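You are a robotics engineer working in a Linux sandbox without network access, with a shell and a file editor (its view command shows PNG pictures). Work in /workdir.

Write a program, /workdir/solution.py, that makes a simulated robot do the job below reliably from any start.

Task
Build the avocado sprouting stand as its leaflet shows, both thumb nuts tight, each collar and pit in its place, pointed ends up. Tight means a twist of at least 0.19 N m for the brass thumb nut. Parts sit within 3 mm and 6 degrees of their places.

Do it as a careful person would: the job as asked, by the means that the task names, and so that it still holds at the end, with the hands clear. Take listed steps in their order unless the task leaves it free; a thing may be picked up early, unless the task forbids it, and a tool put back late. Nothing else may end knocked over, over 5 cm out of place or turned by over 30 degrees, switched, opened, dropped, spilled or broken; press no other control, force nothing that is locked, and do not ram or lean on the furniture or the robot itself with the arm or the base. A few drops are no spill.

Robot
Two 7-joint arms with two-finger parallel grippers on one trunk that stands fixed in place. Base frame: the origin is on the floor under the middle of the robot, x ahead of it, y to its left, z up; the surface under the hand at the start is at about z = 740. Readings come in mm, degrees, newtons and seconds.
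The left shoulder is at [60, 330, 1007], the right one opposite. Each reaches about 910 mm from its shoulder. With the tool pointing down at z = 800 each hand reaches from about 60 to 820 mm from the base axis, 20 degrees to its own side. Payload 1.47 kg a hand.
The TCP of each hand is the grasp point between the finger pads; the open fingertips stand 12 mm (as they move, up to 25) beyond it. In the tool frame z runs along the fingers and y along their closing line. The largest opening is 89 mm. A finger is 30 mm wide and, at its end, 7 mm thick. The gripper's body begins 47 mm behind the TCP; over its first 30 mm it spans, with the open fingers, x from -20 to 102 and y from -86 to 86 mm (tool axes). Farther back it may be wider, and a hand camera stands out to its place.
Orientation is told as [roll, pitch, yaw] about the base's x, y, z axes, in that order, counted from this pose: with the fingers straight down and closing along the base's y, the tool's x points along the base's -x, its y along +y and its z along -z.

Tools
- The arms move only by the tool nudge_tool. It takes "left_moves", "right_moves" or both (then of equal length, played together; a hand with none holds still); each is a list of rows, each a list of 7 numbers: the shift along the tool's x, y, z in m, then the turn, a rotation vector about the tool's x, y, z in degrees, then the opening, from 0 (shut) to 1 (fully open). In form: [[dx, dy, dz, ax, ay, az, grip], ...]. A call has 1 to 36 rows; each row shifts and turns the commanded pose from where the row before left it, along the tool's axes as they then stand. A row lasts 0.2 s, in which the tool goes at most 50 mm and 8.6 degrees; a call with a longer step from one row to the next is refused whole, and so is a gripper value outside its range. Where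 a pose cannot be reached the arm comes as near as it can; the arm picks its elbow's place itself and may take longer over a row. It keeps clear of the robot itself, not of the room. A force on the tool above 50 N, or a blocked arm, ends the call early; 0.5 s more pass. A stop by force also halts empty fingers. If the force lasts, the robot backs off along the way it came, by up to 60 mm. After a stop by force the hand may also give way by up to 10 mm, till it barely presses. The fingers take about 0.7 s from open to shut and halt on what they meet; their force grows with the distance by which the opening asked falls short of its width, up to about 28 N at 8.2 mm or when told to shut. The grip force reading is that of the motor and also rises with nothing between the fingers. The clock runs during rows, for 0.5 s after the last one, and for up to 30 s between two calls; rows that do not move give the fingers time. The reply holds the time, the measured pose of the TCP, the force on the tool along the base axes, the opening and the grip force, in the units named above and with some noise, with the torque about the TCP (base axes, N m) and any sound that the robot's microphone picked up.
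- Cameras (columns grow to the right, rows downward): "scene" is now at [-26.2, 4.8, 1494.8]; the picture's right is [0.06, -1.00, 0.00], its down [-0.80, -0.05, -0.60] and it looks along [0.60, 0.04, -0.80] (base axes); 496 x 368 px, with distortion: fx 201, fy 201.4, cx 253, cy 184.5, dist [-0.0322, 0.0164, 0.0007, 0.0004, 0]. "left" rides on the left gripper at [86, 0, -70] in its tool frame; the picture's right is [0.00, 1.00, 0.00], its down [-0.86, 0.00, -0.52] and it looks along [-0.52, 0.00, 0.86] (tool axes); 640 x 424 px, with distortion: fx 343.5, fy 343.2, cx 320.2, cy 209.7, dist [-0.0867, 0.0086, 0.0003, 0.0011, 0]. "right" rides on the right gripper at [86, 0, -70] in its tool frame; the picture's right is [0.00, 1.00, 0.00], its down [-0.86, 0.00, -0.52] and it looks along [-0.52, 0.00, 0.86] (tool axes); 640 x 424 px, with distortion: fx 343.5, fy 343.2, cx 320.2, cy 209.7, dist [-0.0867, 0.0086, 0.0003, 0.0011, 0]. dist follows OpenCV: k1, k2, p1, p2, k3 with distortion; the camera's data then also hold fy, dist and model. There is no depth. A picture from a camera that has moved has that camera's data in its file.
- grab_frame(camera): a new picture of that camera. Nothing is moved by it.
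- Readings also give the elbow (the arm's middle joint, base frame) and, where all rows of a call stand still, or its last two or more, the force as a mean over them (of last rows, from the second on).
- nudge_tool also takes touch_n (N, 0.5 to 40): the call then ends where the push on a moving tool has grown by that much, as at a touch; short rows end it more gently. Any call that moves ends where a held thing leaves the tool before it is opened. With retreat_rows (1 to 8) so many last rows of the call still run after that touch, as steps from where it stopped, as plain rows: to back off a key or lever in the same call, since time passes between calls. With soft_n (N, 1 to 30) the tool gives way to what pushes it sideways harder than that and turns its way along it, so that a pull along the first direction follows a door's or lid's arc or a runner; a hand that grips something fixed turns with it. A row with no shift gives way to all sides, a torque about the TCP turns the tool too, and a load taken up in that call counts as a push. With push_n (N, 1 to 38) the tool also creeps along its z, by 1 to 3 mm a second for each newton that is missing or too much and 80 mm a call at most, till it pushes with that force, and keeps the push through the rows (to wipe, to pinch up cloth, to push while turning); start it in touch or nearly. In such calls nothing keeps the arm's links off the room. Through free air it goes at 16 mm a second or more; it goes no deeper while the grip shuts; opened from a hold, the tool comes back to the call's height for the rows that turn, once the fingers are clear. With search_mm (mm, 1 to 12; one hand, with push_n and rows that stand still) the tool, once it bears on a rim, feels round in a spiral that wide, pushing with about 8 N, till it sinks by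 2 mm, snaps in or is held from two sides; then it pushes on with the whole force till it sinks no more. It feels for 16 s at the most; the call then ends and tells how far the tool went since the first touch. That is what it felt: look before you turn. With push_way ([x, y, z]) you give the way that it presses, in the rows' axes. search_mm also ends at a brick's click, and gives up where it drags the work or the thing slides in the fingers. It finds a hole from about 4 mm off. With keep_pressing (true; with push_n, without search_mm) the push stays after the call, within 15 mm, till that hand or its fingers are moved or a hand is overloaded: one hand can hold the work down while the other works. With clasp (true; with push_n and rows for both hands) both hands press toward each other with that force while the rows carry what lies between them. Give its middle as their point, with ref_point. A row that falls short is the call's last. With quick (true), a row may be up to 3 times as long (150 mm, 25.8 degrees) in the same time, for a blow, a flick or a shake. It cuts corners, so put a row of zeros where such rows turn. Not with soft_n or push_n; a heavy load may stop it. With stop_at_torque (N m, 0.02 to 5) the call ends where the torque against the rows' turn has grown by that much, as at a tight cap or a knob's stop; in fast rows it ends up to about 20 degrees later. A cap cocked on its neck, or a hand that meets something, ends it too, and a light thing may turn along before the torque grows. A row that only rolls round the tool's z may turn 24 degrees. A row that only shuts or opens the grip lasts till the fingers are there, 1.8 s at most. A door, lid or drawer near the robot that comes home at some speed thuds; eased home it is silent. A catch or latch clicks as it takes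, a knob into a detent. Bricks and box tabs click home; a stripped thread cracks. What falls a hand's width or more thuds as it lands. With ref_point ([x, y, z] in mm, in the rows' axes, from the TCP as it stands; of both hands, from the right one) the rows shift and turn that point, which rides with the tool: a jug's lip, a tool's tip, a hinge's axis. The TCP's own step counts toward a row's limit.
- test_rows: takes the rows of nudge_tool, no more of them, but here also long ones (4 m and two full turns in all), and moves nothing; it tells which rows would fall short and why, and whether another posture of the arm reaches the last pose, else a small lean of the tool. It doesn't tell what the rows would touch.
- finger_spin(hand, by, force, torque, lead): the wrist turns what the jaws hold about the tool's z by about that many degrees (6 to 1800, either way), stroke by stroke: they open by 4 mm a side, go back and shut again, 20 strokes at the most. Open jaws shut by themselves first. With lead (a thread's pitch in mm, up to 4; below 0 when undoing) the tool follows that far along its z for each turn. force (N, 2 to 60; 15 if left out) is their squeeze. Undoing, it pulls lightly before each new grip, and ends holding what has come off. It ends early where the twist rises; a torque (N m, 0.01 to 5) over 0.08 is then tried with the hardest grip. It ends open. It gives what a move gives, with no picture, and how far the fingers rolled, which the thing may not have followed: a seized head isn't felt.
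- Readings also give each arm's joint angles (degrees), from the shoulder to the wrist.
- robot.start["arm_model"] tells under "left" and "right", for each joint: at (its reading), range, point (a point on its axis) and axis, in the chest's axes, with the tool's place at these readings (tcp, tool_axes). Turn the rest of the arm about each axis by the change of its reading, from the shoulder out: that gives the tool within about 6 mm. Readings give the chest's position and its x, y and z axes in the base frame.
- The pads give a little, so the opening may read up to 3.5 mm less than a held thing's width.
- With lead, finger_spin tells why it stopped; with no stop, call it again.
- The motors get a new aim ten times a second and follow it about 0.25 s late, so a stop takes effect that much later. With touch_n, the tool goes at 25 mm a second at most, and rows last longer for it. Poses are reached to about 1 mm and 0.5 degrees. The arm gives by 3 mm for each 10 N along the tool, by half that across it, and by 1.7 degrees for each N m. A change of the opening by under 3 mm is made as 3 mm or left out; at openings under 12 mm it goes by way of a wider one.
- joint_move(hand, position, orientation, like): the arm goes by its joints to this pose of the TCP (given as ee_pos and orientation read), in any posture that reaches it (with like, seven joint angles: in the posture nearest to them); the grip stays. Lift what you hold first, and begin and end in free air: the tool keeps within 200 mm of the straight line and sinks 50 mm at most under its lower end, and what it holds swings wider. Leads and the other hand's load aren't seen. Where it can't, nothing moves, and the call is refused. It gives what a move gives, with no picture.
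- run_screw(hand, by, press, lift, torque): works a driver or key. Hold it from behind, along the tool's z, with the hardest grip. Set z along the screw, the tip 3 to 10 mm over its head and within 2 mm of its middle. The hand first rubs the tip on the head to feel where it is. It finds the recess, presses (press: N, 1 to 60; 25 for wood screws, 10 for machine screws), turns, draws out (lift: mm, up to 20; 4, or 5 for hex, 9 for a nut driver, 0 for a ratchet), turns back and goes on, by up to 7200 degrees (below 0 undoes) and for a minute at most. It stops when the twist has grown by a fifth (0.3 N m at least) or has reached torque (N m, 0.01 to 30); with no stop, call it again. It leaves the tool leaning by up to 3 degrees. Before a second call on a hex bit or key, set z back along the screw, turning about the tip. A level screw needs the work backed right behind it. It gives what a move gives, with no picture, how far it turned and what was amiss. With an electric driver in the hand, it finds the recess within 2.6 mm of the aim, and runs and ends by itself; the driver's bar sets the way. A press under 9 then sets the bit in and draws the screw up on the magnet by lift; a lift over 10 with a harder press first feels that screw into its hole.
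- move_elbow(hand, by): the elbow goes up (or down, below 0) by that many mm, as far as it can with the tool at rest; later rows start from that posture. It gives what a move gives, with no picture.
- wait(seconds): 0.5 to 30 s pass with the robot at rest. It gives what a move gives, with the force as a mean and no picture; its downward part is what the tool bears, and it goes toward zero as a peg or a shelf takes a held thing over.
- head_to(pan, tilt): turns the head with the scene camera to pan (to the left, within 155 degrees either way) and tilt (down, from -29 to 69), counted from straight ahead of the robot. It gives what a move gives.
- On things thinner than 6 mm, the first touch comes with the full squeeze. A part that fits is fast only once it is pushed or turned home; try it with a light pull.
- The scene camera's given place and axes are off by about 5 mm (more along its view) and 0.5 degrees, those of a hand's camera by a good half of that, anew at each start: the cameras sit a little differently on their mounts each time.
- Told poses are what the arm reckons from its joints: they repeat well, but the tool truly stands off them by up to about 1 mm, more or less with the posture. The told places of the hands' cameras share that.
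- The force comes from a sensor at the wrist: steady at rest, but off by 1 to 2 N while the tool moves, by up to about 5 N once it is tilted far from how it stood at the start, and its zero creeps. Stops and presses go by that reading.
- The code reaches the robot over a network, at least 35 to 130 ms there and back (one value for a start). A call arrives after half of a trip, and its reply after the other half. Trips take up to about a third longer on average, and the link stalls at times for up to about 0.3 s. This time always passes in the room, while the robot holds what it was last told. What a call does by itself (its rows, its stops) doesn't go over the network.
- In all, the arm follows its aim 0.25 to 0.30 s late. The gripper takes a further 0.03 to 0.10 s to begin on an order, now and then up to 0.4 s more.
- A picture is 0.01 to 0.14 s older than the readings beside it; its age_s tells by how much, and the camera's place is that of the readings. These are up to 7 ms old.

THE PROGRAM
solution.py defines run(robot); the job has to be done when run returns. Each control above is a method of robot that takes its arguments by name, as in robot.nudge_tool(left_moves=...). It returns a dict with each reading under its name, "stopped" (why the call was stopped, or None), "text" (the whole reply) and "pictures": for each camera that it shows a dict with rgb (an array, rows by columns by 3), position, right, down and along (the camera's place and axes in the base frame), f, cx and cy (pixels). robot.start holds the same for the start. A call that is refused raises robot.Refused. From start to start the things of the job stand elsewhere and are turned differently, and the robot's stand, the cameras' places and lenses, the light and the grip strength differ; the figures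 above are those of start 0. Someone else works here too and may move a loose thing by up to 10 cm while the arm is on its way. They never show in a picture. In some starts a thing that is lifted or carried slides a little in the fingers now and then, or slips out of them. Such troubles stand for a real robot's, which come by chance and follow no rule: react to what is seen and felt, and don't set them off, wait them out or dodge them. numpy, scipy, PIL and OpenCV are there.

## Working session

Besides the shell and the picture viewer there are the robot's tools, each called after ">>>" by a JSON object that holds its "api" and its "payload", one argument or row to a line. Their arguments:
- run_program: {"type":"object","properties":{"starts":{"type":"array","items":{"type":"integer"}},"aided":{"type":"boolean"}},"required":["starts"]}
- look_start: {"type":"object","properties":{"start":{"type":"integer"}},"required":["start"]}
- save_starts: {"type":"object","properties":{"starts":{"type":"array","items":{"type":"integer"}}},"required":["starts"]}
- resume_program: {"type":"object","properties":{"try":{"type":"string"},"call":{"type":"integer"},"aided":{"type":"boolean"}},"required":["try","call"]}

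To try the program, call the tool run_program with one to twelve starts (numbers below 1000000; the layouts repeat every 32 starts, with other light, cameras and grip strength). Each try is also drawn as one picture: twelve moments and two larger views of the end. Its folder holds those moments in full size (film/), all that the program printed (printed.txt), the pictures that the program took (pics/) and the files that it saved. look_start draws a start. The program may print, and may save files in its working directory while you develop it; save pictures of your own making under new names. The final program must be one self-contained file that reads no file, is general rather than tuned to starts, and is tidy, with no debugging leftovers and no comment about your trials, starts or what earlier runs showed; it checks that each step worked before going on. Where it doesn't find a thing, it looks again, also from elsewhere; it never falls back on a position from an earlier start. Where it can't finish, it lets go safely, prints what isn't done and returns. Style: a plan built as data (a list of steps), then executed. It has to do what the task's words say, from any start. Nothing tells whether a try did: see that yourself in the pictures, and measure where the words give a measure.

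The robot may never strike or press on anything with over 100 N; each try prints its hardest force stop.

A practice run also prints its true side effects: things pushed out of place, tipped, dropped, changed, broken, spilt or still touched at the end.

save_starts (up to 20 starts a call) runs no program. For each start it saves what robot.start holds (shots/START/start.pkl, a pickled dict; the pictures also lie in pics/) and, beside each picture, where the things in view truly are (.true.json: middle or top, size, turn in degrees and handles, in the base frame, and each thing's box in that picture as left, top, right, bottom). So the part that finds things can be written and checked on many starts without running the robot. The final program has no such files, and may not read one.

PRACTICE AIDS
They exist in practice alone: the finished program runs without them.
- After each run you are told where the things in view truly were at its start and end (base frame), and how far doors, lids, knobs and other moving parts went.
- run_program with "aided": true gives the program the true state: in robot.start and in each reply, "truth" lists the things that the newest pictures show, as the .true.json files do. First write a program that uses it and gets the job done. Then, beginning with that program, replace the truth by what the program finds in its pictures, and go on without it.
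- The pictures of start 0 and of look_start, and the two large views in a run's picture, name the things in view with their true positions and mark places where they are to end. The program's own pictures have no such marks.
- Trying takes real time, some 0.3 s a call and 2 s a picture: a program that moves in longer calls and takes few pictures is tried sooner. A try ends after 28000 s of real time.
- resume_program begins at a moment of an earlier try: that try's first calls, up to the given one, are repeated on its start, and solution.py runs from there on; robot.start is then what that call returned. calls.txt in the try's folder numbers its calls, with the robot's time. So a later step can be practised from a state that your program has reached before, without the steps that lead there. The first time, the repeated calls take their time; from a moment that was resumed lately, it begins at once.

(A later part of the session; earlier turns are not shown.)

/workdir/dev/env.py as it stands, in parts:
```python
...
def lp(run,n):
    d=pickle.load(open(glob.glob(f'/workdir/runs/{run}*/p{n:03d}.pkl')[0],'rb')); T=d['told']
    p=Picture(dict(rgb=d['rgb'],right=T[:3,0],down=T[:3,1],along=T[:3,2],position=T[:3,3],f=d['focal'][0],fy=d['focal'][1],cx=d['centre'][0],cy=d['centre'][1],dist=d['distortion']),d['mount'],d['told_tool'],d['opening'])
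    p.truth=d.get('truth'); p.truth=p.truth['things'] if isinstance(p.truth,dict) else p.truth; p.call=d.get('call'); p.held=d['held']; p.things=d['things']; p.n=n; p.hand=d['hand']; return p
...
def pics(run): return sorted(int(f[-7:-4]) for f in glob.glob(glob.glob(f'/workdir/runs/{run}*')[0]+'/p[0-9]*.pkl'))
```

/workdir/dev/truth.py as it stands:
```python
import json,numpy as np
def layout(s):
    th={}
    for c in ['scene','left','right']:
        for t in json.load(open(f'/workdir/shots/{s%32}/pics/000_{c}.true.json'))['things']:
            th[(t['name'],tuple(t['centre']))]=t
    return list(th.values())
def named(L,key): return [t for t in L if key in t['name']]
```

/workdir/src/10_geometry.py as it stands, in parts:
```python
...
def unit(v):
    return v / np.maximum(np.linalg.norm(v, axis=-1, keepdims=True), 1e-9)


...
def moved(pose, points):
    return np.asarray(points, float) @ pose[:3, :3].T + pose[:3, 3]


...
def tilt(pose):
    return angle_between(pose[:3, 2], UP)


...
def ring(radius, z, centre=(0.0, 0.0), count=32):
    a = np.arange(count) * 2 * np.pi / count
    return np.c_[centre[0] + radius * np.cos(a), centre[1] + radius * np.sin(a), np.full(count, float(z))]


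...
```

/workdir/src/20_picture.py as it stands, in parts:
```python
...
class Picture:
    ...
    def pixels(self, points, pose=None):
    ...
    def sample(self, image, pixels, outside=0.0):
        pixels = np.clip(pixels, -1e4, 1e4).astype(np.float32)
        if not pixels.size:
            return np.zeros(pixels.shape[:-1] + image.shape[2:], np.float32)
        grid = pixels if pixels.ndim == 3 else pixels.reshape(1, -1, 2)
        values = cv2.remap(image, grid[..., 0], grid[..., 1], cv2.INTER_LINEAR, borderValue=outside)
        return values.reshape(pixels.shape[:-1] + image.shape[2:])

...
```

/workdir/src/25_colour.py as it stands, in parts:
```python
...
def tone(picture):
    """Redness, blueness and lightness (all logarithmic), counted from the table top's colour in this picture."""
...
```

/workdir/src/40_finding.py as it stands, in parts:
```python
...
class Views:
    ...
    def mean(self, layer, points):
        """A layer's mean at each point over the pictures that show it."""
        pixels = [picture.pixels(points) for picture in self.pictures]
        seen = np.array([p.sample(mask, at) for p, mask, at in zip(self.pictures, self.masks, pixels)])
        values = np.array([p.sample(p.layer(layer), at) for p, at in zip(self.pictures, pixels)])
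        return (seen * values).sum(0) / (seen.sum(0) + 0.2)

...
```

```bash
cd /workdir && cat src/40* src/25*
```

```text
# ---------------------------------------------------------------- finding things

BOARD_YAWS = np.arange(0, 180, 4)
CLEARLY = 1.65


def second(pair):
    return pair[1]


def best_of(fits, least):
    """A list with the best pose, if its merit is enough."""
    return [pose for pose, merit in sorted(fits, key=second)[-1:] if merit > least]


class Views:
    """A set of pictures, laid out over a stretch of the table to find things in."""

    CELL = 3.0

    def __init__(self, pictures, xs=(250, 1010), ys=(-600, 660), screens=()):
        self.pictures, self.screens = pictures, screens
        self.masks = [picture.clear.copy() for picture in pictures]
        self.spots = np.stack(np.meshgrid(np.arange(*xs, self.CELL), np.arange(*ys, self.CELL), indexing="ij"), -1)
        self.allowed = np.ones(self.spots.shape[:2], bool)

    def table_top(self):
        """The corners of the table's top, which is the widest grey stretch in view."""
        total, weight = self.level("table", TABLE)
        labels, _ = ndimage.label(ndimage.binary_opening(total > 0.6 * weight + 0.1, iterations=4))
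        widest = labels == np.bincount(labels[labels > 0], minlength=2).argmax()
        if widest.sum() < 1000:
            raise Trouble("the table's top is not in view")
        return cv2.convexHull(self.spots[widest].astype(np.float32))[:, 0]

    def clutter(self):
        """The spots on the table where something stands that has not been hidden as known."""
        total, weight = self.level("table", TABLE)
        return self.spots[ndimage.binary_opening(self.allowed & (weight > 0.9) & (total < 0.3 * weight), iterations=5)]

    def keep_within(self, corners, margin):
        along = unit(np.roll(corners, -1, 0) - corners)
        apart = self.spots[:, :, None] - corners
        self.allowed &= (along[:, 0] * apart[..., 1] - along[:, 1] * apart[..., 0]).min(2) > margin

    def keep_off(self, pose, xs, ys):
        x, y, _ = moved(inverse(pose), np.dstack([self.spots, np.full(self.spots.shape[:2], TABLE)])).transpose(2, 0, 1)
        self.allowed &= (x < xs[0]) | (x > xs[1]) | (y < ys[0]) | (y > ys[1])

    def hide(self, pieces):
        """Leave out what these pieces cover."""
        for picture, mask in zip(self.pictures, self.masks):
            mask[picture.cover(pieces, 2)] = 0

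    def level(self, layer, z):
        """A layer's mean over the pictures as if all lay at height z, and where it is seen at all."""
        points = np.dstack([self.spots, np.full(self.spots.shape[:2], z)])
        total, count = np.zeros((2,) + points.shape[:2], np.float32)
        for picture, mask in zip(self.pictures, self.masks):
            pixels = picture.pixels(points)
            seen = picture.sample(mask, pixels)
            total += seen * picture.sample(picture.layer(layer), pixels)
            count += seen
        weight = np.minimum(count, 2)
        return total / np.maximum(count, 1e-3) * weight, weight

    def fill(self, level, halves, yaw, band):
        """At each spot the layer's mean within a disc or rectangle there, or else in a band around it."""
        halves = np.atleast_1d(halves)
        steps = np.arange(-int(np.linalg.norm(halves + 10) / self.CELL), int(np.linalg.norm(halves + 10) / self.CELL) + 1)
        q = np.abs(np.dstack(np.meshgrid(steps, steps, indexing="ij")) * self.CELL @ rotation((0, 0, yaw))[:2, :2])
        beyond = np.linalg.norm(q, axis=2) - halves[0] if len(halves) == 1 else (q - halves).max(2)
        kernel = ((beyond > 3) & (beyond < 10) if band else beyond < -2).astype(np.float32)
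        total, weight = (cv2.filter2D(part, -1, kernel / kernel.sum(), borderType=cv2.BORDER_CONSTANT) for part in level)
        return (total + 0.1 * band) / (weight + 0.2)

    def guesses(self, layer, slices, foot, count, yaws=(0,)):
        """The likeliest places of a thing with these level cuts that rests at this height, each as (score, pose)."""
        levels = [self.level(layer, foot + z) for z, _ in slices]
        scores = np.array([np.min([self.fill(level, halves, yaw, False) for level, (_, halves) in zip(levels, slices)], 0)
                           - self.fill(levels[-1], slices[-1][1], yaw, True) for yaw in yaws])
        best, turn = scores.max(0) * self.allowed, scores.argmax(0)
        found = []
        while len(found) < count and best.max() > 0.15:
            at = np.unravel_index(best.argmax(), best.shape)
            found.append((float(best[at]), flat(*self.spots[at], foot, yaws[turn[at]])))
            best[np.linalg.norm(self.spots - self.spots[at], axis=2) < max(1.6 * np.min(slices[0][1]), 0.5 * np.max(slices[0][1]))] = 0
        return found

    def mean(self, layer, points):
        """A layer's mean at each point over the pictures that show it."""
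        pixels = [picture.pixels(points) for picture in self.pictures]
        seen = np.array([p.sample(mask, at) for p, mask, at in zip(self.pictures, self.masks, pixels)])
        values = np.array([p.sample(p.layer(layer), at) for p, at in zip(self.pictures, pixels)])
        return (seen * values).sum(0) / (seen.sum(0) + 0.2)

    def unscreened(self, edge_sets, picture, pose):
        """A thing's edges, but for those that other things screen from the camera."""
        points = moved(pose, np.vstack([edges.points for edges in edge_sets]))
        sight = (points + np.arange(8, 260, 5.0)[:, None, None] * unit(picture.eye - points)).reshape(-1, 3)
        x, y, z = np.ascontiguousarray(sight.T)
        free = np.ones(len(sight), bool)
        for thing in self.screens:
            for solid, (low, high) in zip(thing.kind.solids, thing.bounds()):
                near = (x > low[0] - 2) & (x < high[0] + 2) & (y > low[1] - 2) & (y < high[1] + 2) & (z < high[2] + 2)
                if near.any():
                    free[near] &= solid.distances(sight[near], thing.pose) > 2
        free = free.reshape(-1, max(len(points), 1)).all(0)[:len(points)]
        ends = np.cumsum([len(edges.points) for edges in edge_sets])
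        return [edges.where(keep) for edges, keep in zip(edge_sets, np.split(free, ends))]

    def fitting(self, kind, edges_of, pose, spread):
        """A fit of a thing near a pose, in the nearest pictures that show it; spread is in the robot's axes."""
        middle = moved(pose, (0, 0, kind.middle))

        def place(x):
            trial = frame(middle) @ offset(x) @ frame(-middle) @ pose
            return trial if kind.sides else frame(trial[:3, 3], swing(pose[:3, 2], trial[:3, 2]) @ pose[:3, :3])

        showing = [i for i, p in enumerate(self.pictures) if p.sample(p.clear, p.pixels(moved(pose, kind.cloud))).mean() > 0.1]
        showing = sorted(showing or [0], key=lambda i: np.linalg.norm(self.pictures[i].eye - middle))[:5]
        return Fit([self.pictures[i] for i in showing], lambda picture, at: self.unscreened(edges_of(picture, at), picture, at),
                   place, spread, [self.masks[i] for i in showing])

    def fit(self, kind, pose, spread=(10, 10, 0.3, 0.01, 0.01, 10), reaches=(8, 4, 2)):
        """Fit a thing's outline near a pose. Gives the pose and the share of edges that agree."""
        fit = self.fitting(kind, kind.outline, pose, spread).follow(reaches)
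        return fit.pose, fit.agreement

    def measure(self, kind, pose, spread):
        """Like fit, but finely, by all of the thing's edges."""
        fit = self.fitting(kind, kind.all_edges, pose, spread).pin_down()
        return fit.pose, fit.agreement

    def study(self, kind, pose, spread):
        """First fit, then measure. Gives the pose and its merit, which is high if the thing is there."""
        rough, by_colour = self.fit(kind, pose, spread, (12, 6, 3, 2))
        pose, by_edges = self.measure(kind, rough if by_colour > 0.3 else pose, np.minimum(spread, 1.5))
        return pose, by_edges + (by_colour if by_colour > 0.12 else 0.0)

    def as_supposed(self, kind, pose):
        """Study a thing with its height and lean as supposed, unless it clearly looks otherwise."""
        tight, free = (self.study(kind, pose, spread) for spread in ((3, 3, 0.02, 0.02, 0.02, 4), (5, 5, 6, 8, 8, 8)))
        return free if free[1] > tight[1] + 0.1 else tight

    def find(self, kind, foot=TABLE, count=1, yaws=(0,), least=0.24, **fitting):
        """The poses of up to so many upright things of a kind, as far as their outlines bear them out."""
        fits = []
        for score, guess in self.guesses(kind.layer, kind.slices, foot, count + 3, yaws):
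            turns = (0, 30, 60) if kind.sides == 4 else (0,)
            pose, agreement = max((self.fit(kind, guess @ flat(0, 0, 0, yaw), **fitting) for yaw in turns), key=second)
            fits.append((pose, score * math.sqrt(agreement)))
        found = []
        for pose, merit in sorted(fits, key=second, reverse=True):
            if merit > least and all(gap(pose, other) > kind.width - 4 for other in found):
                found.append(pose)
        return found[:count]

    def facing(self, kind, pose):
        """A board's pose, turned end for end if its stake hole lies on the other side."""

        def contrast(trial):
            hole, around = (self.mean("dark", moved(trial, ring(radius, kind.height, STAKE_SPOT, 12))) for radius in (2, 6.5))
            return np.abs(hole - np.median(around)).mean()

        return max((pose, pose @ flat(0, 0, 0, 180)), key=contrast)

    def find_leaflet(self):
        return self.find(LEAFLET, yaws=np.arange(-110, -69, 2), spread=(30, 30, 0.3, 0.01, 0.01, 10), reaches=(24, 12, 6, 3), least=0.1)

    def leaflets_beside(self, pose):
        """The leaflets of other kits that stand in a row with this one, as far as their near edges show."""
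        found, along = [], np.arange(260.0, 800.0, 5)
        for side in (-1, 1):
            points = np.stack(np.meshgrid(side * along, [0.0], np.arange(20.0, 100.0, 10), indexing="ij"), -1)[:, 0]
            paper = ndimage.minimum_filter1d(self.mean("paper", moved(pose @ LEAFLET_FACE, points)).mean(1), 9)
            if paper.max() > 0.4:
                found.append(pose @ frame((side * (along[np.argmax(paper > 0.4)] - 30 + 210), 0, 0)))
        return found

    def find_base(self):
        return [self.facing(BASE, pose) for pose in self.find(BASE, yaws=BOARD_YAWS, spread=(10, 10, 1, 0.01, 0.01, 10))]

    def find_rail(self):
        """The rail may lie aslant on other things."""
        fits = [self.fit(RAIL, guess @ frame(turn=rotation((roll, 0, 0))), (10, 10, 10, 10, 10, 10), (12, 6, 3, 2))
                for _, guess in self.guesses(RAIL.layer, RAIL.slices, TABLE + 10, 2, BOARD_YAWS) for roll in (0, -20, 20)]
        return [self.facing(RAIL, pose) for pose in best_of(fits, 0.4)]

    def find_rack(self):
        """The rack is told by the pits and the stake that stand in it."""
        pits = self.find(PITS["bare"], TABLE + RACK_SEATS["bare"][2], 3)
        guesses = [flat(*pit[:2, 3], TABLE, heading(other[:3, 3] - pit[:3, 3])) @ frame((-RACK_SEATS["bare"][0], 0, 0))
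                   for pit in pits for other in pits if 50 < gap(pit, other) < 70]
        fits = [self.fit(RACK, guess) for guess in guesses]
        for _, guess in () if best_of(fits, 0.3) else self.guesses(RACK.layer, RACK.slices, TABLE, 3, BOARD_YAWS):
            pose, agreement = self.fit(RACK, guess, reaches=(16, 8, 4, 2))
            ways = pose, pose @ flat(0, 0, 0, 180)
            fits.append((max(ways, key=lambda way: self.fit(STAKE, way @ frame(RACK_SEATS["stake"]))[1]), agreement))
        return best_of(fits, 0.3)

    def lying_poses(self, kind, foot=TABLE):
        """Where a part may be lying on its side, each as (pose, merit); a pit's shoot and root tell which way it points."""
        pit = kind.layer == "pit"
        halves = 16 if pit else (np.ptp(kind.pieces[0][0][:, 2]) / 2, max(kind.width / 2, 4.5))
        fits = []
        for score, guess in self.guesses(kind.layer, [(kind.width / 2, halves)], foot, 3, (0,) if pit else BOARD_YAWS):
            yaws = range(0, 360, 45) if pit else (0, 180)
            if len(kind.solids) > 3:
                belly = moved(guess, (0, 0, PIT_BELLY))
                root, stem = (np.linspace(*np.sort(solid.corners[[0, -1], 2]), 12)[2:, None] - PIT_BELLY for solid in kind.solids[3:5])
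                yaws = [max(range(0, 360, 3), key=lambda yaw: 2 * self.mean("stem", belly + stem * compass(yaw)).sum()
                            + self.mean("root", belly + root * compass(yaw)).sum())]
            pose, agreement = max((self.fit(kind, guess @ flat(0, 0, 0, yaw) @ kind.lying(), (10, 10, 3, 8, 8, 8)) for yaw in yaws), key=second)
            fits.append((pose, score * agreement))
        return fits

    def which_way(self, kind, pose):
        """How much better a part's ends look at this pose than they would if it were reversed."""
        ends = moved(pose, [ring(2, z, count=6) for z in (0, kind.height)])
        if kind is NUT:
            up = [(picture.eye - ends[0, 0]) @ pose[:3, 2] > 0 for picture in self.pictures]
            holes = [np.mean(p.sample(p.layer("black"), p.pixels(ends[int(top)]))) for p, top in zip(self.pictures, up)]
            return float(np.mean([(0.3 - hole) * (1 if top else -1) for hole, top in zip(holes, up)]))
        return 0.0

    def resting_poses(self, kind, foot):
        """How a part may have come to rest on a level."""
        if kind is RAIL:
            return self.find_rail() if foot == TABLE else []
        return best_of(self.lying_poses(kind, foot), 0.1) + (self.find(kind, foot, least=0.15) if kind.stands or kind is POST else [])

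    def leaning_stake(self, base):
        """The stake as it may lean in the rail's hole with its tip on the base, as (pose, merit)."""
        depth = RAIL_TOP - RAIL_THICKNESS / 2 - BASE_HEIGHT
        hole = base @ frame((*STAKE_SPOT, BASE_HEIGHT + depth))
        poses = [hole @ flat(0, 0, 0, yaw) @ frame(turn=rotation((0, 10, 0))) @ frame((0, 0, -depth - 1)) for yaw in range(0, 360, 30)]
        return max((self.study(STAKE, pose, (1, 1, 0.3, 8, 8, 8)) for pose in poses), key=second)

    def tumbled(self, kind, pose):
        """The pose that fits a pit best if it is turned every way about its belly."""
        belly = frame(moved(pose, (0, 0, PIT_BELLY)))
        ways = [flat(0, 0, 0, yaw) @ frame(turn=rotation((0, lean, 0))) for lean in (30, 70, 110, 150) for yaw in range(0, 360, 60)]
        return max((self.fit(kind, belly @ way @ frame((0, 0, -PIT_BELLY)), (3, 3, 3, 12, 12, 12)) for way in ways), key=second)[0]

    def likeliest(self, kind, poses):
        """The pose near one of these, or near its reverse, that the pictures bear out best, with its merit."""
        fits = [(np.eye(4), 0.0)]
        for pose in poses:
            ways = [pose] if kind is RAIL or tilt(pose) < 45 < kind.height else [pose, kind.reversed(pose)]
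            if len(ways) == 2 and tilt(pose) < 45:
                ways[1] = shifted(ways[1], (kind.height - 2 * kind.middle) * UP)
            ways = [self.study(kind, way, (3, 3, 0.3, 0.3, 0.3, 4)) for way in ways]
            fits.append(self.as_supposed(kind, max(ways, key=lambda way: way[1] + self.which_way(kind, way[0]))[0]))
        pose, merit = max(fits, key=second)
        if kind.layer == "pit" and 0.6 < merit < CLEARLY:
            fits.append(self.as_supposed(kind, self.tumbled(kind, pose)))
        return max(fits, key=second)
# ---------------------------------------------------------------- colours


def ramp(values, zero, one):
    return np.clip((values - zero) / (one - zero), 0.0, 1.0)


def tone(picture):
    """Redness, blueness and lightness (all logarithmic), counted from the table top's colour in this picture."""
    logs = np.log(picture.smooth + 8)
    values = np.dstack([logs[..., 0] - logs[..., 1], logs[..., 2] - logs[..., 1], logs[..., 1]])
    rows, columns = np.mgrid[2:values.shape[0]:5, 2:values.shape[1]:5]
    spots = picture.on_level(np.dstack([columns, rows]), TABLE)
    some = cv2.blur(values, (3, 3))[rows, columns]
    grey = ((np.abs(some[..., :2] - (-0.01, -0.04)).max(2) < 0.14) & (picture.clear[rows, columns] > 0)
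            & (some[..., 2] > math.log(55)) & (some[..., 2] < math.log(240)))
    near = grey & (spots[..., 0] > 240) & (spots[..., 0] < 800) & (np.abs(spots[..., 1]) < 560)
    some = some[near if near.sum() > 150 else grey]
    if len(some) < 20:
        return values - (-0.01, -0.04, 5.0)
    counts, reds, blues = np.histogram2d(some[:, 0], some[:, 1], 50, [[-0.25, 0.25]] * 2)
    i, j = np.unravel_index(ndimage.gaussian_filter(counts, 1.5).argmax(), counts.shape)
    return values - np.median(some[np.hypot(some[:, 0] - reds[i] - 0.005, some[:, 1] - blues[j] - 0.005) < 0.04], 0)


LAYERS = {
    "dark": lambda red, blue, light: -1.5 * light,
    "black": lambda red, blue, light: ramp(light, -0.5, -1.1),
    "walnut": lambda red, blue, light: ramp(red, 0.06, 0.18) * ramp(blue + 0.9 * red, -0.14, -0.05) * ramp(light, 0.25, 0.0),
    "pine": lambda red, blue, light: (ramp(blue, -0.12, -0.24) * ramp(blue, -0.7, -0.55) * ramp(blue + 1.3 * red, 0.03, -0.04)
                                      * ramp(red, -0.02, 0.04)),
    "paper": lambda red, blue, light: cv2.morphologyEx(ramp(light, 0.08, 0.32) * ramp(blue, -0.25, -0.15),
                                                       cv2.MORPH_CLOSE, np.ones((5, 5))),
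    "table": lambda red, blue, light: ramp(np.hypot(red, 0.6 * blue), 0.1, 0.06) * ramp(light, -0.7, -0.5),
    "brass": lambda red, blue, light: ramp(blue, -0.35, -0.7) * ramp(red, -0.05, 0.03) * ramp(red, 0.58, 0.45),
    "yellow": lambda red, blue, light: ramp(blue, -0.35, -0.65) * ramp(red, -0.05, 0.03) * ramp(red, 0.58, 0.45),
    "teal": lambda red, blue, light: ramp(red, -0.15, -0.42) * ramp(blue, -0.3, -0.15),
    "white": lambda red, blue, light: ramp(light, -0.05, 0.3) * ramp(np.hypot(red - 0.02, blue + 0.03), 0.17, 0.09),
    "glass": lambda red, blue, light: (ramp(-red - 0.6 * blue, 0.005, 0.08) * ramp(-red - 0.6 * blue, 0.35, 0.25)
                                       * ramp(red, 0.06, 0.02)),
    "pit": lambda red, blue, light: ramp(red, 0.2, 0.34) * ramp(blue, -0.22, -0.34) * ramp(blue, -0.75, -0.6),
    "stem": lambda red, blue, light: ramp(red, 0.12, 0.04) * ramp(blue, -0.08, -0.3) * ramp(light, 0.1, -0.15),
    "root": lambda red, blue, light: ramp(blue, -0.06, -0.16) * ramp(light, -0.4, -0.1) * ramp(red, 0.2, 0.14),
    "bamboo": lambda red, blue, light: ramp(blue, -0.15, -0.5),
    "straw": lambda red, blue, light: np.exp(light) * (1 - np.exp(blue)),
}
```

```bash
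cd /workdir && cat dev/crop.py; grep -n "EXAMINED VASE" -B12 runs/021_start169/log.txt | grep -v "#" | head -20 | cut -c1-150; python - <<'E'
exec(open('/workdir/dev/env.py').read())
for run in ('021_start169','021_start178','021_start181'):
    out=[]
    for n in pics(run)[-90:]:
        p=lp(run,n)
        for name,T,g in p.things:
            if name=='VASE' and tilt(T)>45:
                m=moved(T,(0,0,50)); 
                if np.linalg.norm(p.eye-m)<260: out.append((n,tuple(m.round().astype(int).tolist())))
    print(run,out[:14])
E
```

```text
# crop.py RUN cols half scale n:x,y,z ... [-o]  -> crops around a 3D point (last point is reused)
exec(open('/workdir/dev/env.py').read())
a=[x for x in sys.argv[1:] if x!='-o']; ims=[]; half=float(a[2]); size=int(a[3]); r=a[0]
for it in a[4:]:
    if '/' in it: r,it=it.split('/')
    n=it.split(':')[0]
    if ':' in it: pt=np.array(it.split(':')[1].split(','),float)
    p=lp(r,int(n)); u=p.pixels(pt); sc=size/2/(half*p.focal[0]/((pt-p.eye)@p.pose[:3,2]))
    M=np.array([[sc,0,size/2-sc*u[0]],[0,sc,size/2-sc*u[1]]]); im=cv2.warpAffine(p.rgb[:,:,::-1].copy(),M,(size,size),flags=cv2.INTER_CUBIC)
    if '-o' in sys.argv:
        for nm,T in [(t[0],t[1]) for t in p.things]:
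            if np.linalg.norm(moved(T,KIND[nm].cloud)-pt,axis=1).min()>25: continue
            for e in KIND[nm].all_edges(p,T):
                for v in p.pixels(moved(T,e.points)):
                    v=np.round(M@[*v,1]).astype(int)
                    if 0<=v[0]<size and 0<=v[1]<size: im[v[1],v[0]]=(0,255,0)
    cv2.putText(im,n,(4,16),0,.5,(0,0,255),1); ims.append(im)
tile(ims,int(a[1]))
322-    study VASE p[75, 76, 77] ag1.28 at[690.5 241.2 761.1] d[-0. -0. -0.] r[-0. -0. -0.]
323-    study VASE p[75, 76, 77] ag1.29 at[690.6 242.  762.9] d[-0.3  0.5  0.2] r[ 1.   0.7 -0.3]
324-    study VASE p[75, 76, 77] ag0.38 at[646.2  41.2 756. ] d[ 0.6  0.8 -0. ] r[ 0. -0.  0.]
325-    study VASE p[75, 76, 77] ag0.38 at[646.5  41.6 756. ] d[ 0.3  0.4 -0. ] r[0. 0. 0.]
326-    study VASE p[75, 76, 77] ag0.37 at[646.5  41.8 756. ] d[ 0.5  0.2 -0. ] r[0.3 0.1 0. ]
327-    study VASE p[75, 76, 77] ag0.16 at[645.7 -37.6 756.1] d[ 0. -0.  0.] r[-0. -0.  0.]
328-    study VASE p[75, 76, 77] ag0.16 at[645.6 -37.6 756.1] d[-0.1  0.  -0. ] r[ 0.  0. -0.]
329-    study VASE p[75, 76, 77] ag0.16 at[645.6 -37.6 756.1] d[-0.  0.  0.] r[ 0.  0. -0.]
330-    study VASE p[75, 76, 77] ag1.24 at[750.8 161.8 760.2] d[-0.2 -0.  -0.3] r[-0.4 -0.3  0.2]
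331-    study VASE p[75, 76, 77] ag1.23 at[690.  241.7 761.1] d[-0.3  0.4  0.1] r[-0. -0. -0.]
332-    study VASE p[75, 76, 77] ag1.24 at[750.8 161.8 760.3] d[-0.  0.  0.] r[-0. -0.  0.]
333-    study VASE p[75, 76, 77] ag1.28 at[751.2 161.9 762.1] d[ 0.2 -0.1  0.1] r[-1.1 -0.8  0.2]
334:EXAMINED VASE True [690.5 241.2 761.1] [ 0.6 -0.8  0. ] 
--
368-    study VASE p[83, 84, 85] ag1.28 at[645.8  40.1 755.8] d[ 0.3 -0.4 -0.2] r[-0.2  0.1  0. ]
369-SITS VASE True 3 [ 0.4 -0.3 -0. ] tilt 0.0 [-0.  0.] 
370-STEP 7 the vase at IN LEAF t810.9 cpu 101
371-  NO MOVE
372-TROUBLE no hand can get at the part
376-    study VASE p[86, 87, 88] ag1.34 at[690.  241.3 761.2] d[-0.4  0.1  0.3] r[-0.1 -0.1  0.1]
021_start169 [(72, (721, 202, 763)), (73, (721, 202, 763)), (74, (721, 202, 763)), (75, (721, 202, 762)), (76, (721, 202, 762)), (77, (721, 202, 762)), (85, (721, 202, 762)), (86, (721, 202, 762)), (87, (721, 202, 762)), (88, (721, 202, 762)), (89, (720, 202, 762)), (90, (720, 202, 762)), (91, (720, 202, 762)), (92, (721, 202, 762))]
021_start178 [(141, (722, 55, 760)), (142, (722, 55, 760)), (143, (722, 55, 760)), (144, (723, 55, 761)), (145, (723, 55, 761)), (146, (723, 55, 761)), (147, (723, 55, 761)), (148, (723, 55, 761)), (149, (723, 55, 761)), (150, (723, 55, 761)), (151, (723, 55, 761)), (152, (723, 55, 761)), (153, (723, 55, 762)), (154, (723, 55, 762))]
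021_start181 [(101, (724, 162, 763)), (102, (724, 162, 763)), (103, (724, 162, 763)), (104, (724, 163, 762)), (105, (724, 163, 762)), (106, (724, 163, 762)), (108, (724, 162, 762)), (109, (724, 162, 762)), (118, (747, -76, 763)), (119, (747, -76, 763)), (120, (724, 162, 762)), (120, (747, -76, 763)), (121, (747, -76, 762)), (121, (724, 162, 762))]
```

```bash
cd /workdir && python dev/crop.py 021_start169 3 85 420 75:721,202,763 76 77 021_start178/141:723,55,763 142 143 021_start181/119:747,-76,763 120 121
```

```text
(no output)
```

View /workdir/pics/m.png

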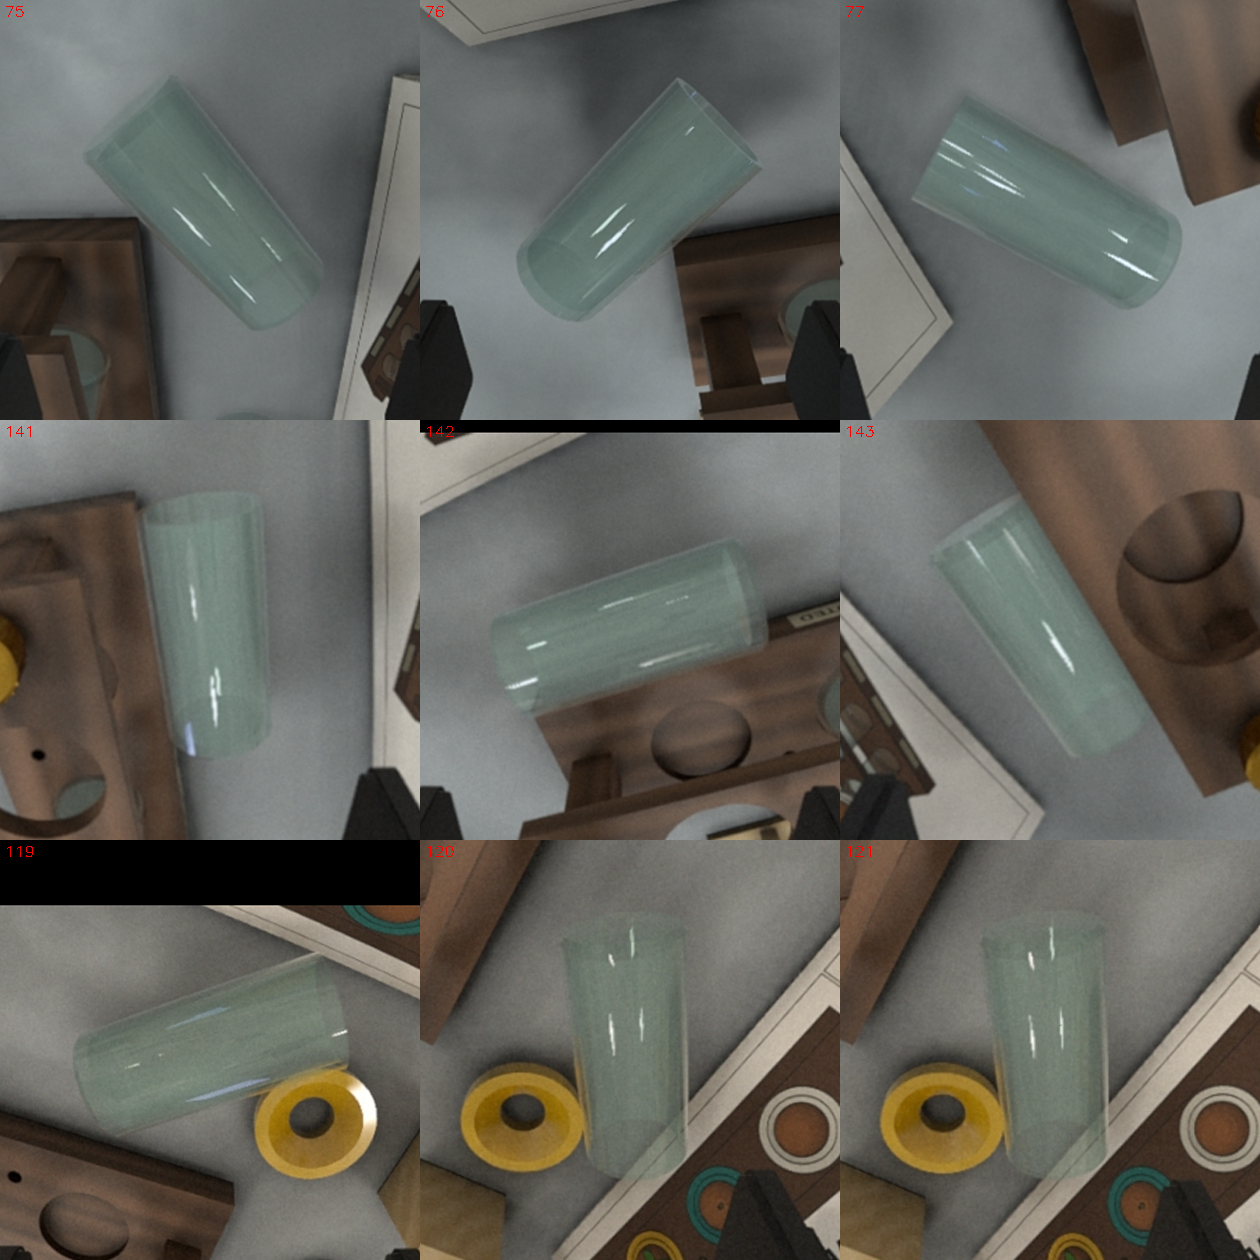

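```bash
cd /workdir && cat src/20_picture.py | sed -n 1,110p; cat > /tmp/m.py <<'E'
exec(open('/workdir/dev/env.py').read())
def green(p):
    t=tone(p); return -t[...,0]-0.6*t[...,1], t[...,2]
for run in ('021_start169','021_start178','021_start181'):
    print(run); seen=0
    for n in pics(run)[-90:]:
        p=lp(run,n)
        for name,T,g in p.things:
            if name=='VASE' and tilt(T)>45:
                m=moved(T,(0,0,50))
                if np.linalg.norm(p.eye-m)<260 and seen<13:
                    seen+=1
                    G,L=green(p); res=[]
                    for z in (0,100):
                        disc=np.vstack([ring(r,z,count=12) for r in (4,9,14)])
                        c=moved(T,(0,0,z)); cos=unit(p.eye-c)@T[:3,2]*(1 if z else -1)
                        u=p.pixels(moved(T,disc)); res.append('z%d cos%5.2f g%.3f clear%.1f'%(z,cos,np.median(p.sample(G,u)),p.sample(p.clear,u).mean()))
                    u=p.pixels(moved(T,np.vstack([ring(r,z,count=8) for r in (4,10) for z in (35,50,65)])))
                    print(n,m.round()[:2],T[:2,2].round(1),*res,'body %.3f'%np.median(p.sample(G,u)))
E
python /tmp/m.py
```

```text
# ---------------------------------------------------------------- pictures and edge fitting


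class Picture:
    """One camera frame. Its pose follows the latest calibration: the camera's shift and turn on its mount, then the arm's offset."""

    def __init__(self, data, mount, tool=None, opening=0.0):
        self.rgb = np.asarray(data["rgb"])
        u, _, vt = np.linalg.svd(np.array([data["right"], data["down"], data["along"]], float).T)
        self.told = frame(data["position"], u @ vt)
        self.focal = np.array([data["f"], data.get("fy", data["f"])], float)
        self.centre = np.array([data["cx"], data["cy"]], float)
        self.distortion = np.array(data.get("dist", np.zeros(5)), float)
        self.mount, self.told_tool, self.opening = mount, tool, opening
        self.smooth = cv2.GaussianBlur(self.rgb.astype(np.float32), (0, 0), 0.6)
        self.layers = {}

    @property
    def pose(self):
        return self.mounted(self.mount)

    def mounted(self, mount):
        return shifted(self.told @ offset(mount[:6]), mount[6:])

    @property
    def tool(self):
        return shifted(self.told_tool, self.mount[6:])

    @property
    def eye(self):
        return self.pose[:3, 3]

    @property
    def flat(self):
        """Whether it looks so nearly level that it cannot tell how far off a thing is."""
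        return self.told[2, 2] > -0.6

    def pixels(self, points, pose=None):
        pose = self.pose if pose is None else pose
        q = (np.asarray(points, float) - pose[:3, 3]) @ pose[:3, :3]
        depth = np.maximum(q[..., 2], 1.0)
        x, y = q[..., 0] / depth, q[..., 1] / depth
        k1, k2, p1, p2, k3 = self.distortion
        r2 = np.minimum(x * x + y * y, 3.0)
        gain = 1 + r2 * (k1 + r2 * (k2 + r2 * k3))
        bent = np.stack([x * gain + 2 * p1 * x * y + p2 * (r2 + 2 * x * x),
                         y * gain + p1 * (r2 + 2 * y * y) + 2 * p2 * x * y], -1)
        return bent * self.focal + self.centre

    def rays(self, pixels):
        pixels = np.asarray(pixels, float)
        plain = cv2.undistortPointsIter(((pixels - self.centre) / self.focal).reshape(-1, 1, 2), np.eye(3),
                                        self.distortion, None, None, (3, 30, 1e-7)).reshape(-1, 2)
        return unit(np.c_[plain, np.ones(len(plain))] @ self.pose[:3, :3].T).reshape(pixels.shape[:-1] + (3,))

    def on_level(self, pixels, z):
        rays = self.rays(pixels)
        return self.eye + rays * ((z - self.eye[2]) / np.minimum(rays[..., 2], -0.02))[..., None]

    def sample(self, image, pixels, outside=0.0):
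        pixels = np.clip(pixels, -1e4, 1e4).astype(np.float32)
        if not pixels.size:
            return np.zeros(pixels.shape[:-1] + image.shape[2:], np.float32)
        grid = pixels if pixels.ndim == 3 else pixels.reshape(1, -1, 2)
        values = cv2.remap(image, grid[..., 0], grid[..., 1], cv2.INTER_LINEAR, borderValue=outside)
        return values.reshape(pixels.shape[:-1] + image.shape[2:])

    def cover(self, pieces, grow=0):
        """The mask of what convex pieces, given by their corner points, cover."""
        mask = np.zeros(self.rgb.shape[:2], np.uint8)
        pose = self.pose
        for points in pieces:
            points = points[(points - pose[:3, 3]) @ pose[:3, 2] > 12]
            if len(points) > 2:
                corners = np.clip(self.pixels(points, pose), -3000, 3000) * 16
                cv2.fillConvexPoly(mask, cv2.convexHull(corners.astype(np.int32)), 1, shift=4)
        return cv2.dilate(mask, np.ones((2 * grow + 1,) * 2, np.uint8)) > 0

    def clear(self):
        """1 where neither the fingers nor the picture's border are in the way."""
        mask = np.zeros(self.rgb.shape[:2], np.float32)
        mask[3:-3, 3:-3] = 1
        mask[self.cover([moved(self.tool, p) for p in finger_pieces(self.opening)], 4)] = 0
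        return mask

    def tones(self):
        return cv2.split(tone(self).astype(np.float32))

    def layer(self, name):
        """How much each pixel looks like one of the colours. The last few are kept."""
        if name not in self.layers:
            self.layers = dict([*list(self.layers.items())[-2:], (name, LAYERS[name](*self.tones).astype(np.float32))])
        return self.layers[name]

    def recalibrated(self):
        vars(self).pop("clear", None)


class Edges:
    """Points on a model's edges (in its own frame), their directions, and the layer that is high to their left."""

    def __init__(self, points, tangents, layer):
        self.points, self.tangents, self.layer = points, tangents, layer

    def where(self, keep):
        return Edges(self.points[keep], self.tangents[keep], self.layer)


021_start169
72 [721. 202.] [-0.6  0.8] z0 cos-0.02 g0.065 clear1.0 z100 cos-0.44 g0.141 clear1.0 body 0.141
73 [721. 202.] [-0.6  0.8] z0 cos 0.08 g0.083 clear1.0 z100 cos-0.57 g0.159 clear1.0 body 0.144
74 [721. 202.] [-0.6  0.8] z0 cos-0.54 g0.098 clear1.0 z100 cos 0.10 g0.056 clear1.0 body 0.137
75 [721. 202.] [ 0.6 -0.8] z0 cos 0.09 g0.057 clear1.0 z100 cos-0.54 g0.098 clear1.0 body 0.137
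76 [721. 202.] [ 0.6 -0.8] z0 cos-0.57 g0.161 clear1.0 z100 cos 0.10 g0.070 clear1.0 body 0.142
77 [721. 202.] [ 0.6 -0.8] z0 cos-0.44 g0.132 clear1.0 z100 cos-0.01 g0.080 clear1.0 body 0.137
85 [721. 202.] [ 0.6 -0.8] z0 cos-0.33 g0.000 clear0.0 z100 cos-0.08 g0.000 clear0.0 body 0.000
86 [721. 202.] [ 0.6 -0.8] z0 cos 0.09 g0.055 clear1.0 z100 cos-0.54 g0.097 clear1.0 body 0.137
87 [721. 202.] [ 0.6 -0.8] z0 cos-0.57 g0.162 clear1.0 z100 cos 0.09 g0.076 clear1.0 body 0.143
88 [721. 202.] [ 0.6 -0.8] z0 cos-0.49 g0.139 clear1.0 z100 cos-0.02 g0.053 clear1.0 body 0.134
89 [720. 202.] [ 0.6 -0.8] z0 cos-0.50 g0.137 clear1.0 z100 cos-0.01 g0.079 clear1.0 body 0.135
90 [720. 202.] [ 0.6 -0.8] z0 cos-0.58 g0.158 clear1.0 z100 cos 0.10 g0.079 clear1.0 body 0.143
91 [720. 202.] [ 0.6 -0.8] z0 cos 0.09 g0.049 clear1.0 z100 cos-0.53 g0.101 clear1.0 body 0.139
021_start178
141 [722.  55.] [-0.1 -1. ] z0 cos 0.23 g0.086 clear1.0 z100 cos-0.60 g0.132 clear1.0 body 0.132
142 [722.  55.] [-0.1 -1. ] z0 cos-0.34 g0.092 clear1.0 z100 cos-0.16 g0.075 clear1.0 body 0.129
143 [722.  55.] [-0.1 -1. ] z0 cos-0.49 g0.087 clear1.0 z100 cos 0.09 g0.046 clear1.0 body 0.130
144 [723.  55.] [-0.1 -1. ] z0 cos-0.52 g0.094 clear1.0 z100 cos 0.10 g0.046 clear1.0 body 0.131
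145 [723.  55.] [-0.1 -1. ] z0 cos-0.35 g0.090 clear1.0 z100 cos-0.15 g0.076 clear1.0 body 0.129
146 [723.  55.] [-0.1 -1. ] z0 cos 0.23 g0.086 clear1.0 z100 cos-0.61 g0.133 clear1.0 body 0.127
147 [723.  55.] [-0.1 -1. ] z0 cos 0.24 g0.088 clear1.0 z100 cos-0.61 g0.134 clear1.0 body 0.131
148 [723.  55.] [-0.1 -1. ] z0 cos-0.34 g0.091 clear1.0 z100 cos-0.16 g0.073 clear1.0 body 0.130
149 [723.  55.] [-0.1 -1. ] z0 cos-0.51 g0.093 clear1.0 z100 cos 0.09 g0.047 clear1.0 body 0.132
150 [723.  55.] [-0.1 -1. ] z0 cos-0.50 g0.094 clear1.0 z100 cos 0.09 g0.046 clear1.0 body 0.131
151 [723.  55.] [-0.1 -1. ] z0 cos-0.35 g0.091 clear1.0 z100 cos-0.15 g0.079 clear1.0 body 0.126
152 [723.  55.] [-0.1 -1. ] z0 cos 0.23 g0.093 clear1.0 z100 cos-0.60 g0.133 clear1.0 body 0.129
153 [723.  55.] [-0.1 -1. ] z0 cos 0.26 g0.089 clear1.0 z100 cos-0.62 g0.130 clear1.0 body 0.132
021_start181
101 [724. 162.] [-0.5  0.9] z0 cos 0.05 g0.041 clear1.0 z100 cos-0.50 g0.135 clear1.0 body 0.140
102 [724. 162.] [-0.5  0.9] z0 cos 0.10 g0.080 clear1.0 z100 cos-0.58 g0.147 clear1.0 body 0.147
103 [724. 162.] [-0.5  0.9] z0 cos-0.56 g0.098 clear1.0 z100 cos 0.10 g0.053 clear1.0 body 0.142
104 [724. 163.] [ 0.5 -0.9] z0 cos 0.12 g0.051 clear1.0 z100 cos-0.57 g0.096 clear1.0 body 0.140
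105 [724. 163.] [ 0.5 -0.9] z0 cos-0.56 g0.149 clear1.0 z100 cos 0.08 g0.088 clear1.0 body 0.147
106 [724. 163.] [ 0.5 -0.9] z0 cos-0.49 g0.128 clear1.0 z100 cos 0.03 g0.061 clear1.0 body 0.137
108 [724. 162.] [ 0.5 -0.9] z0 cos-0.77 g0.000 clear0.0 z100 cos 0.51 g0.095 clear1.0 body 0.134
109 [724. 162.] [ 0.5 -0.9] z0 cos-0.77 g0.000 clear0.0 z100 cos 0.51 g0.094 clear1.0 body 0.137
118 [747. -76.] [ 0.6 -0.8] z0 cos-0.48 g0.130 clear1.0 z100 cos 0.03 g0.070 clear1.0 body 0.132
119 [747. -76.] [ 0.6 -0.8] z0 cos-0.30 g0.127 clear1.0 z100 cos-0.23 g0.088 clear1.0 body 0.132
120 [724. 162.] [ 0.5 -0.9] z0 cos-0.64 g0.000 clear0.0 z100 cos 0.35 g0.000 clear0.0 body 0.000
120 [747. -76.] [ 0.6 -0.8] z0 cos 0.30 g0.079 clear1.0 z100 cos-0.67 g0.085 clear1.0 body 0.125
121 [747. -76.] [ 0.6 -0.8] z0 cos 0.24 g0.075 clear1.0 z100 cos-0.62 g0.083 clear1.0 body 0.124
```

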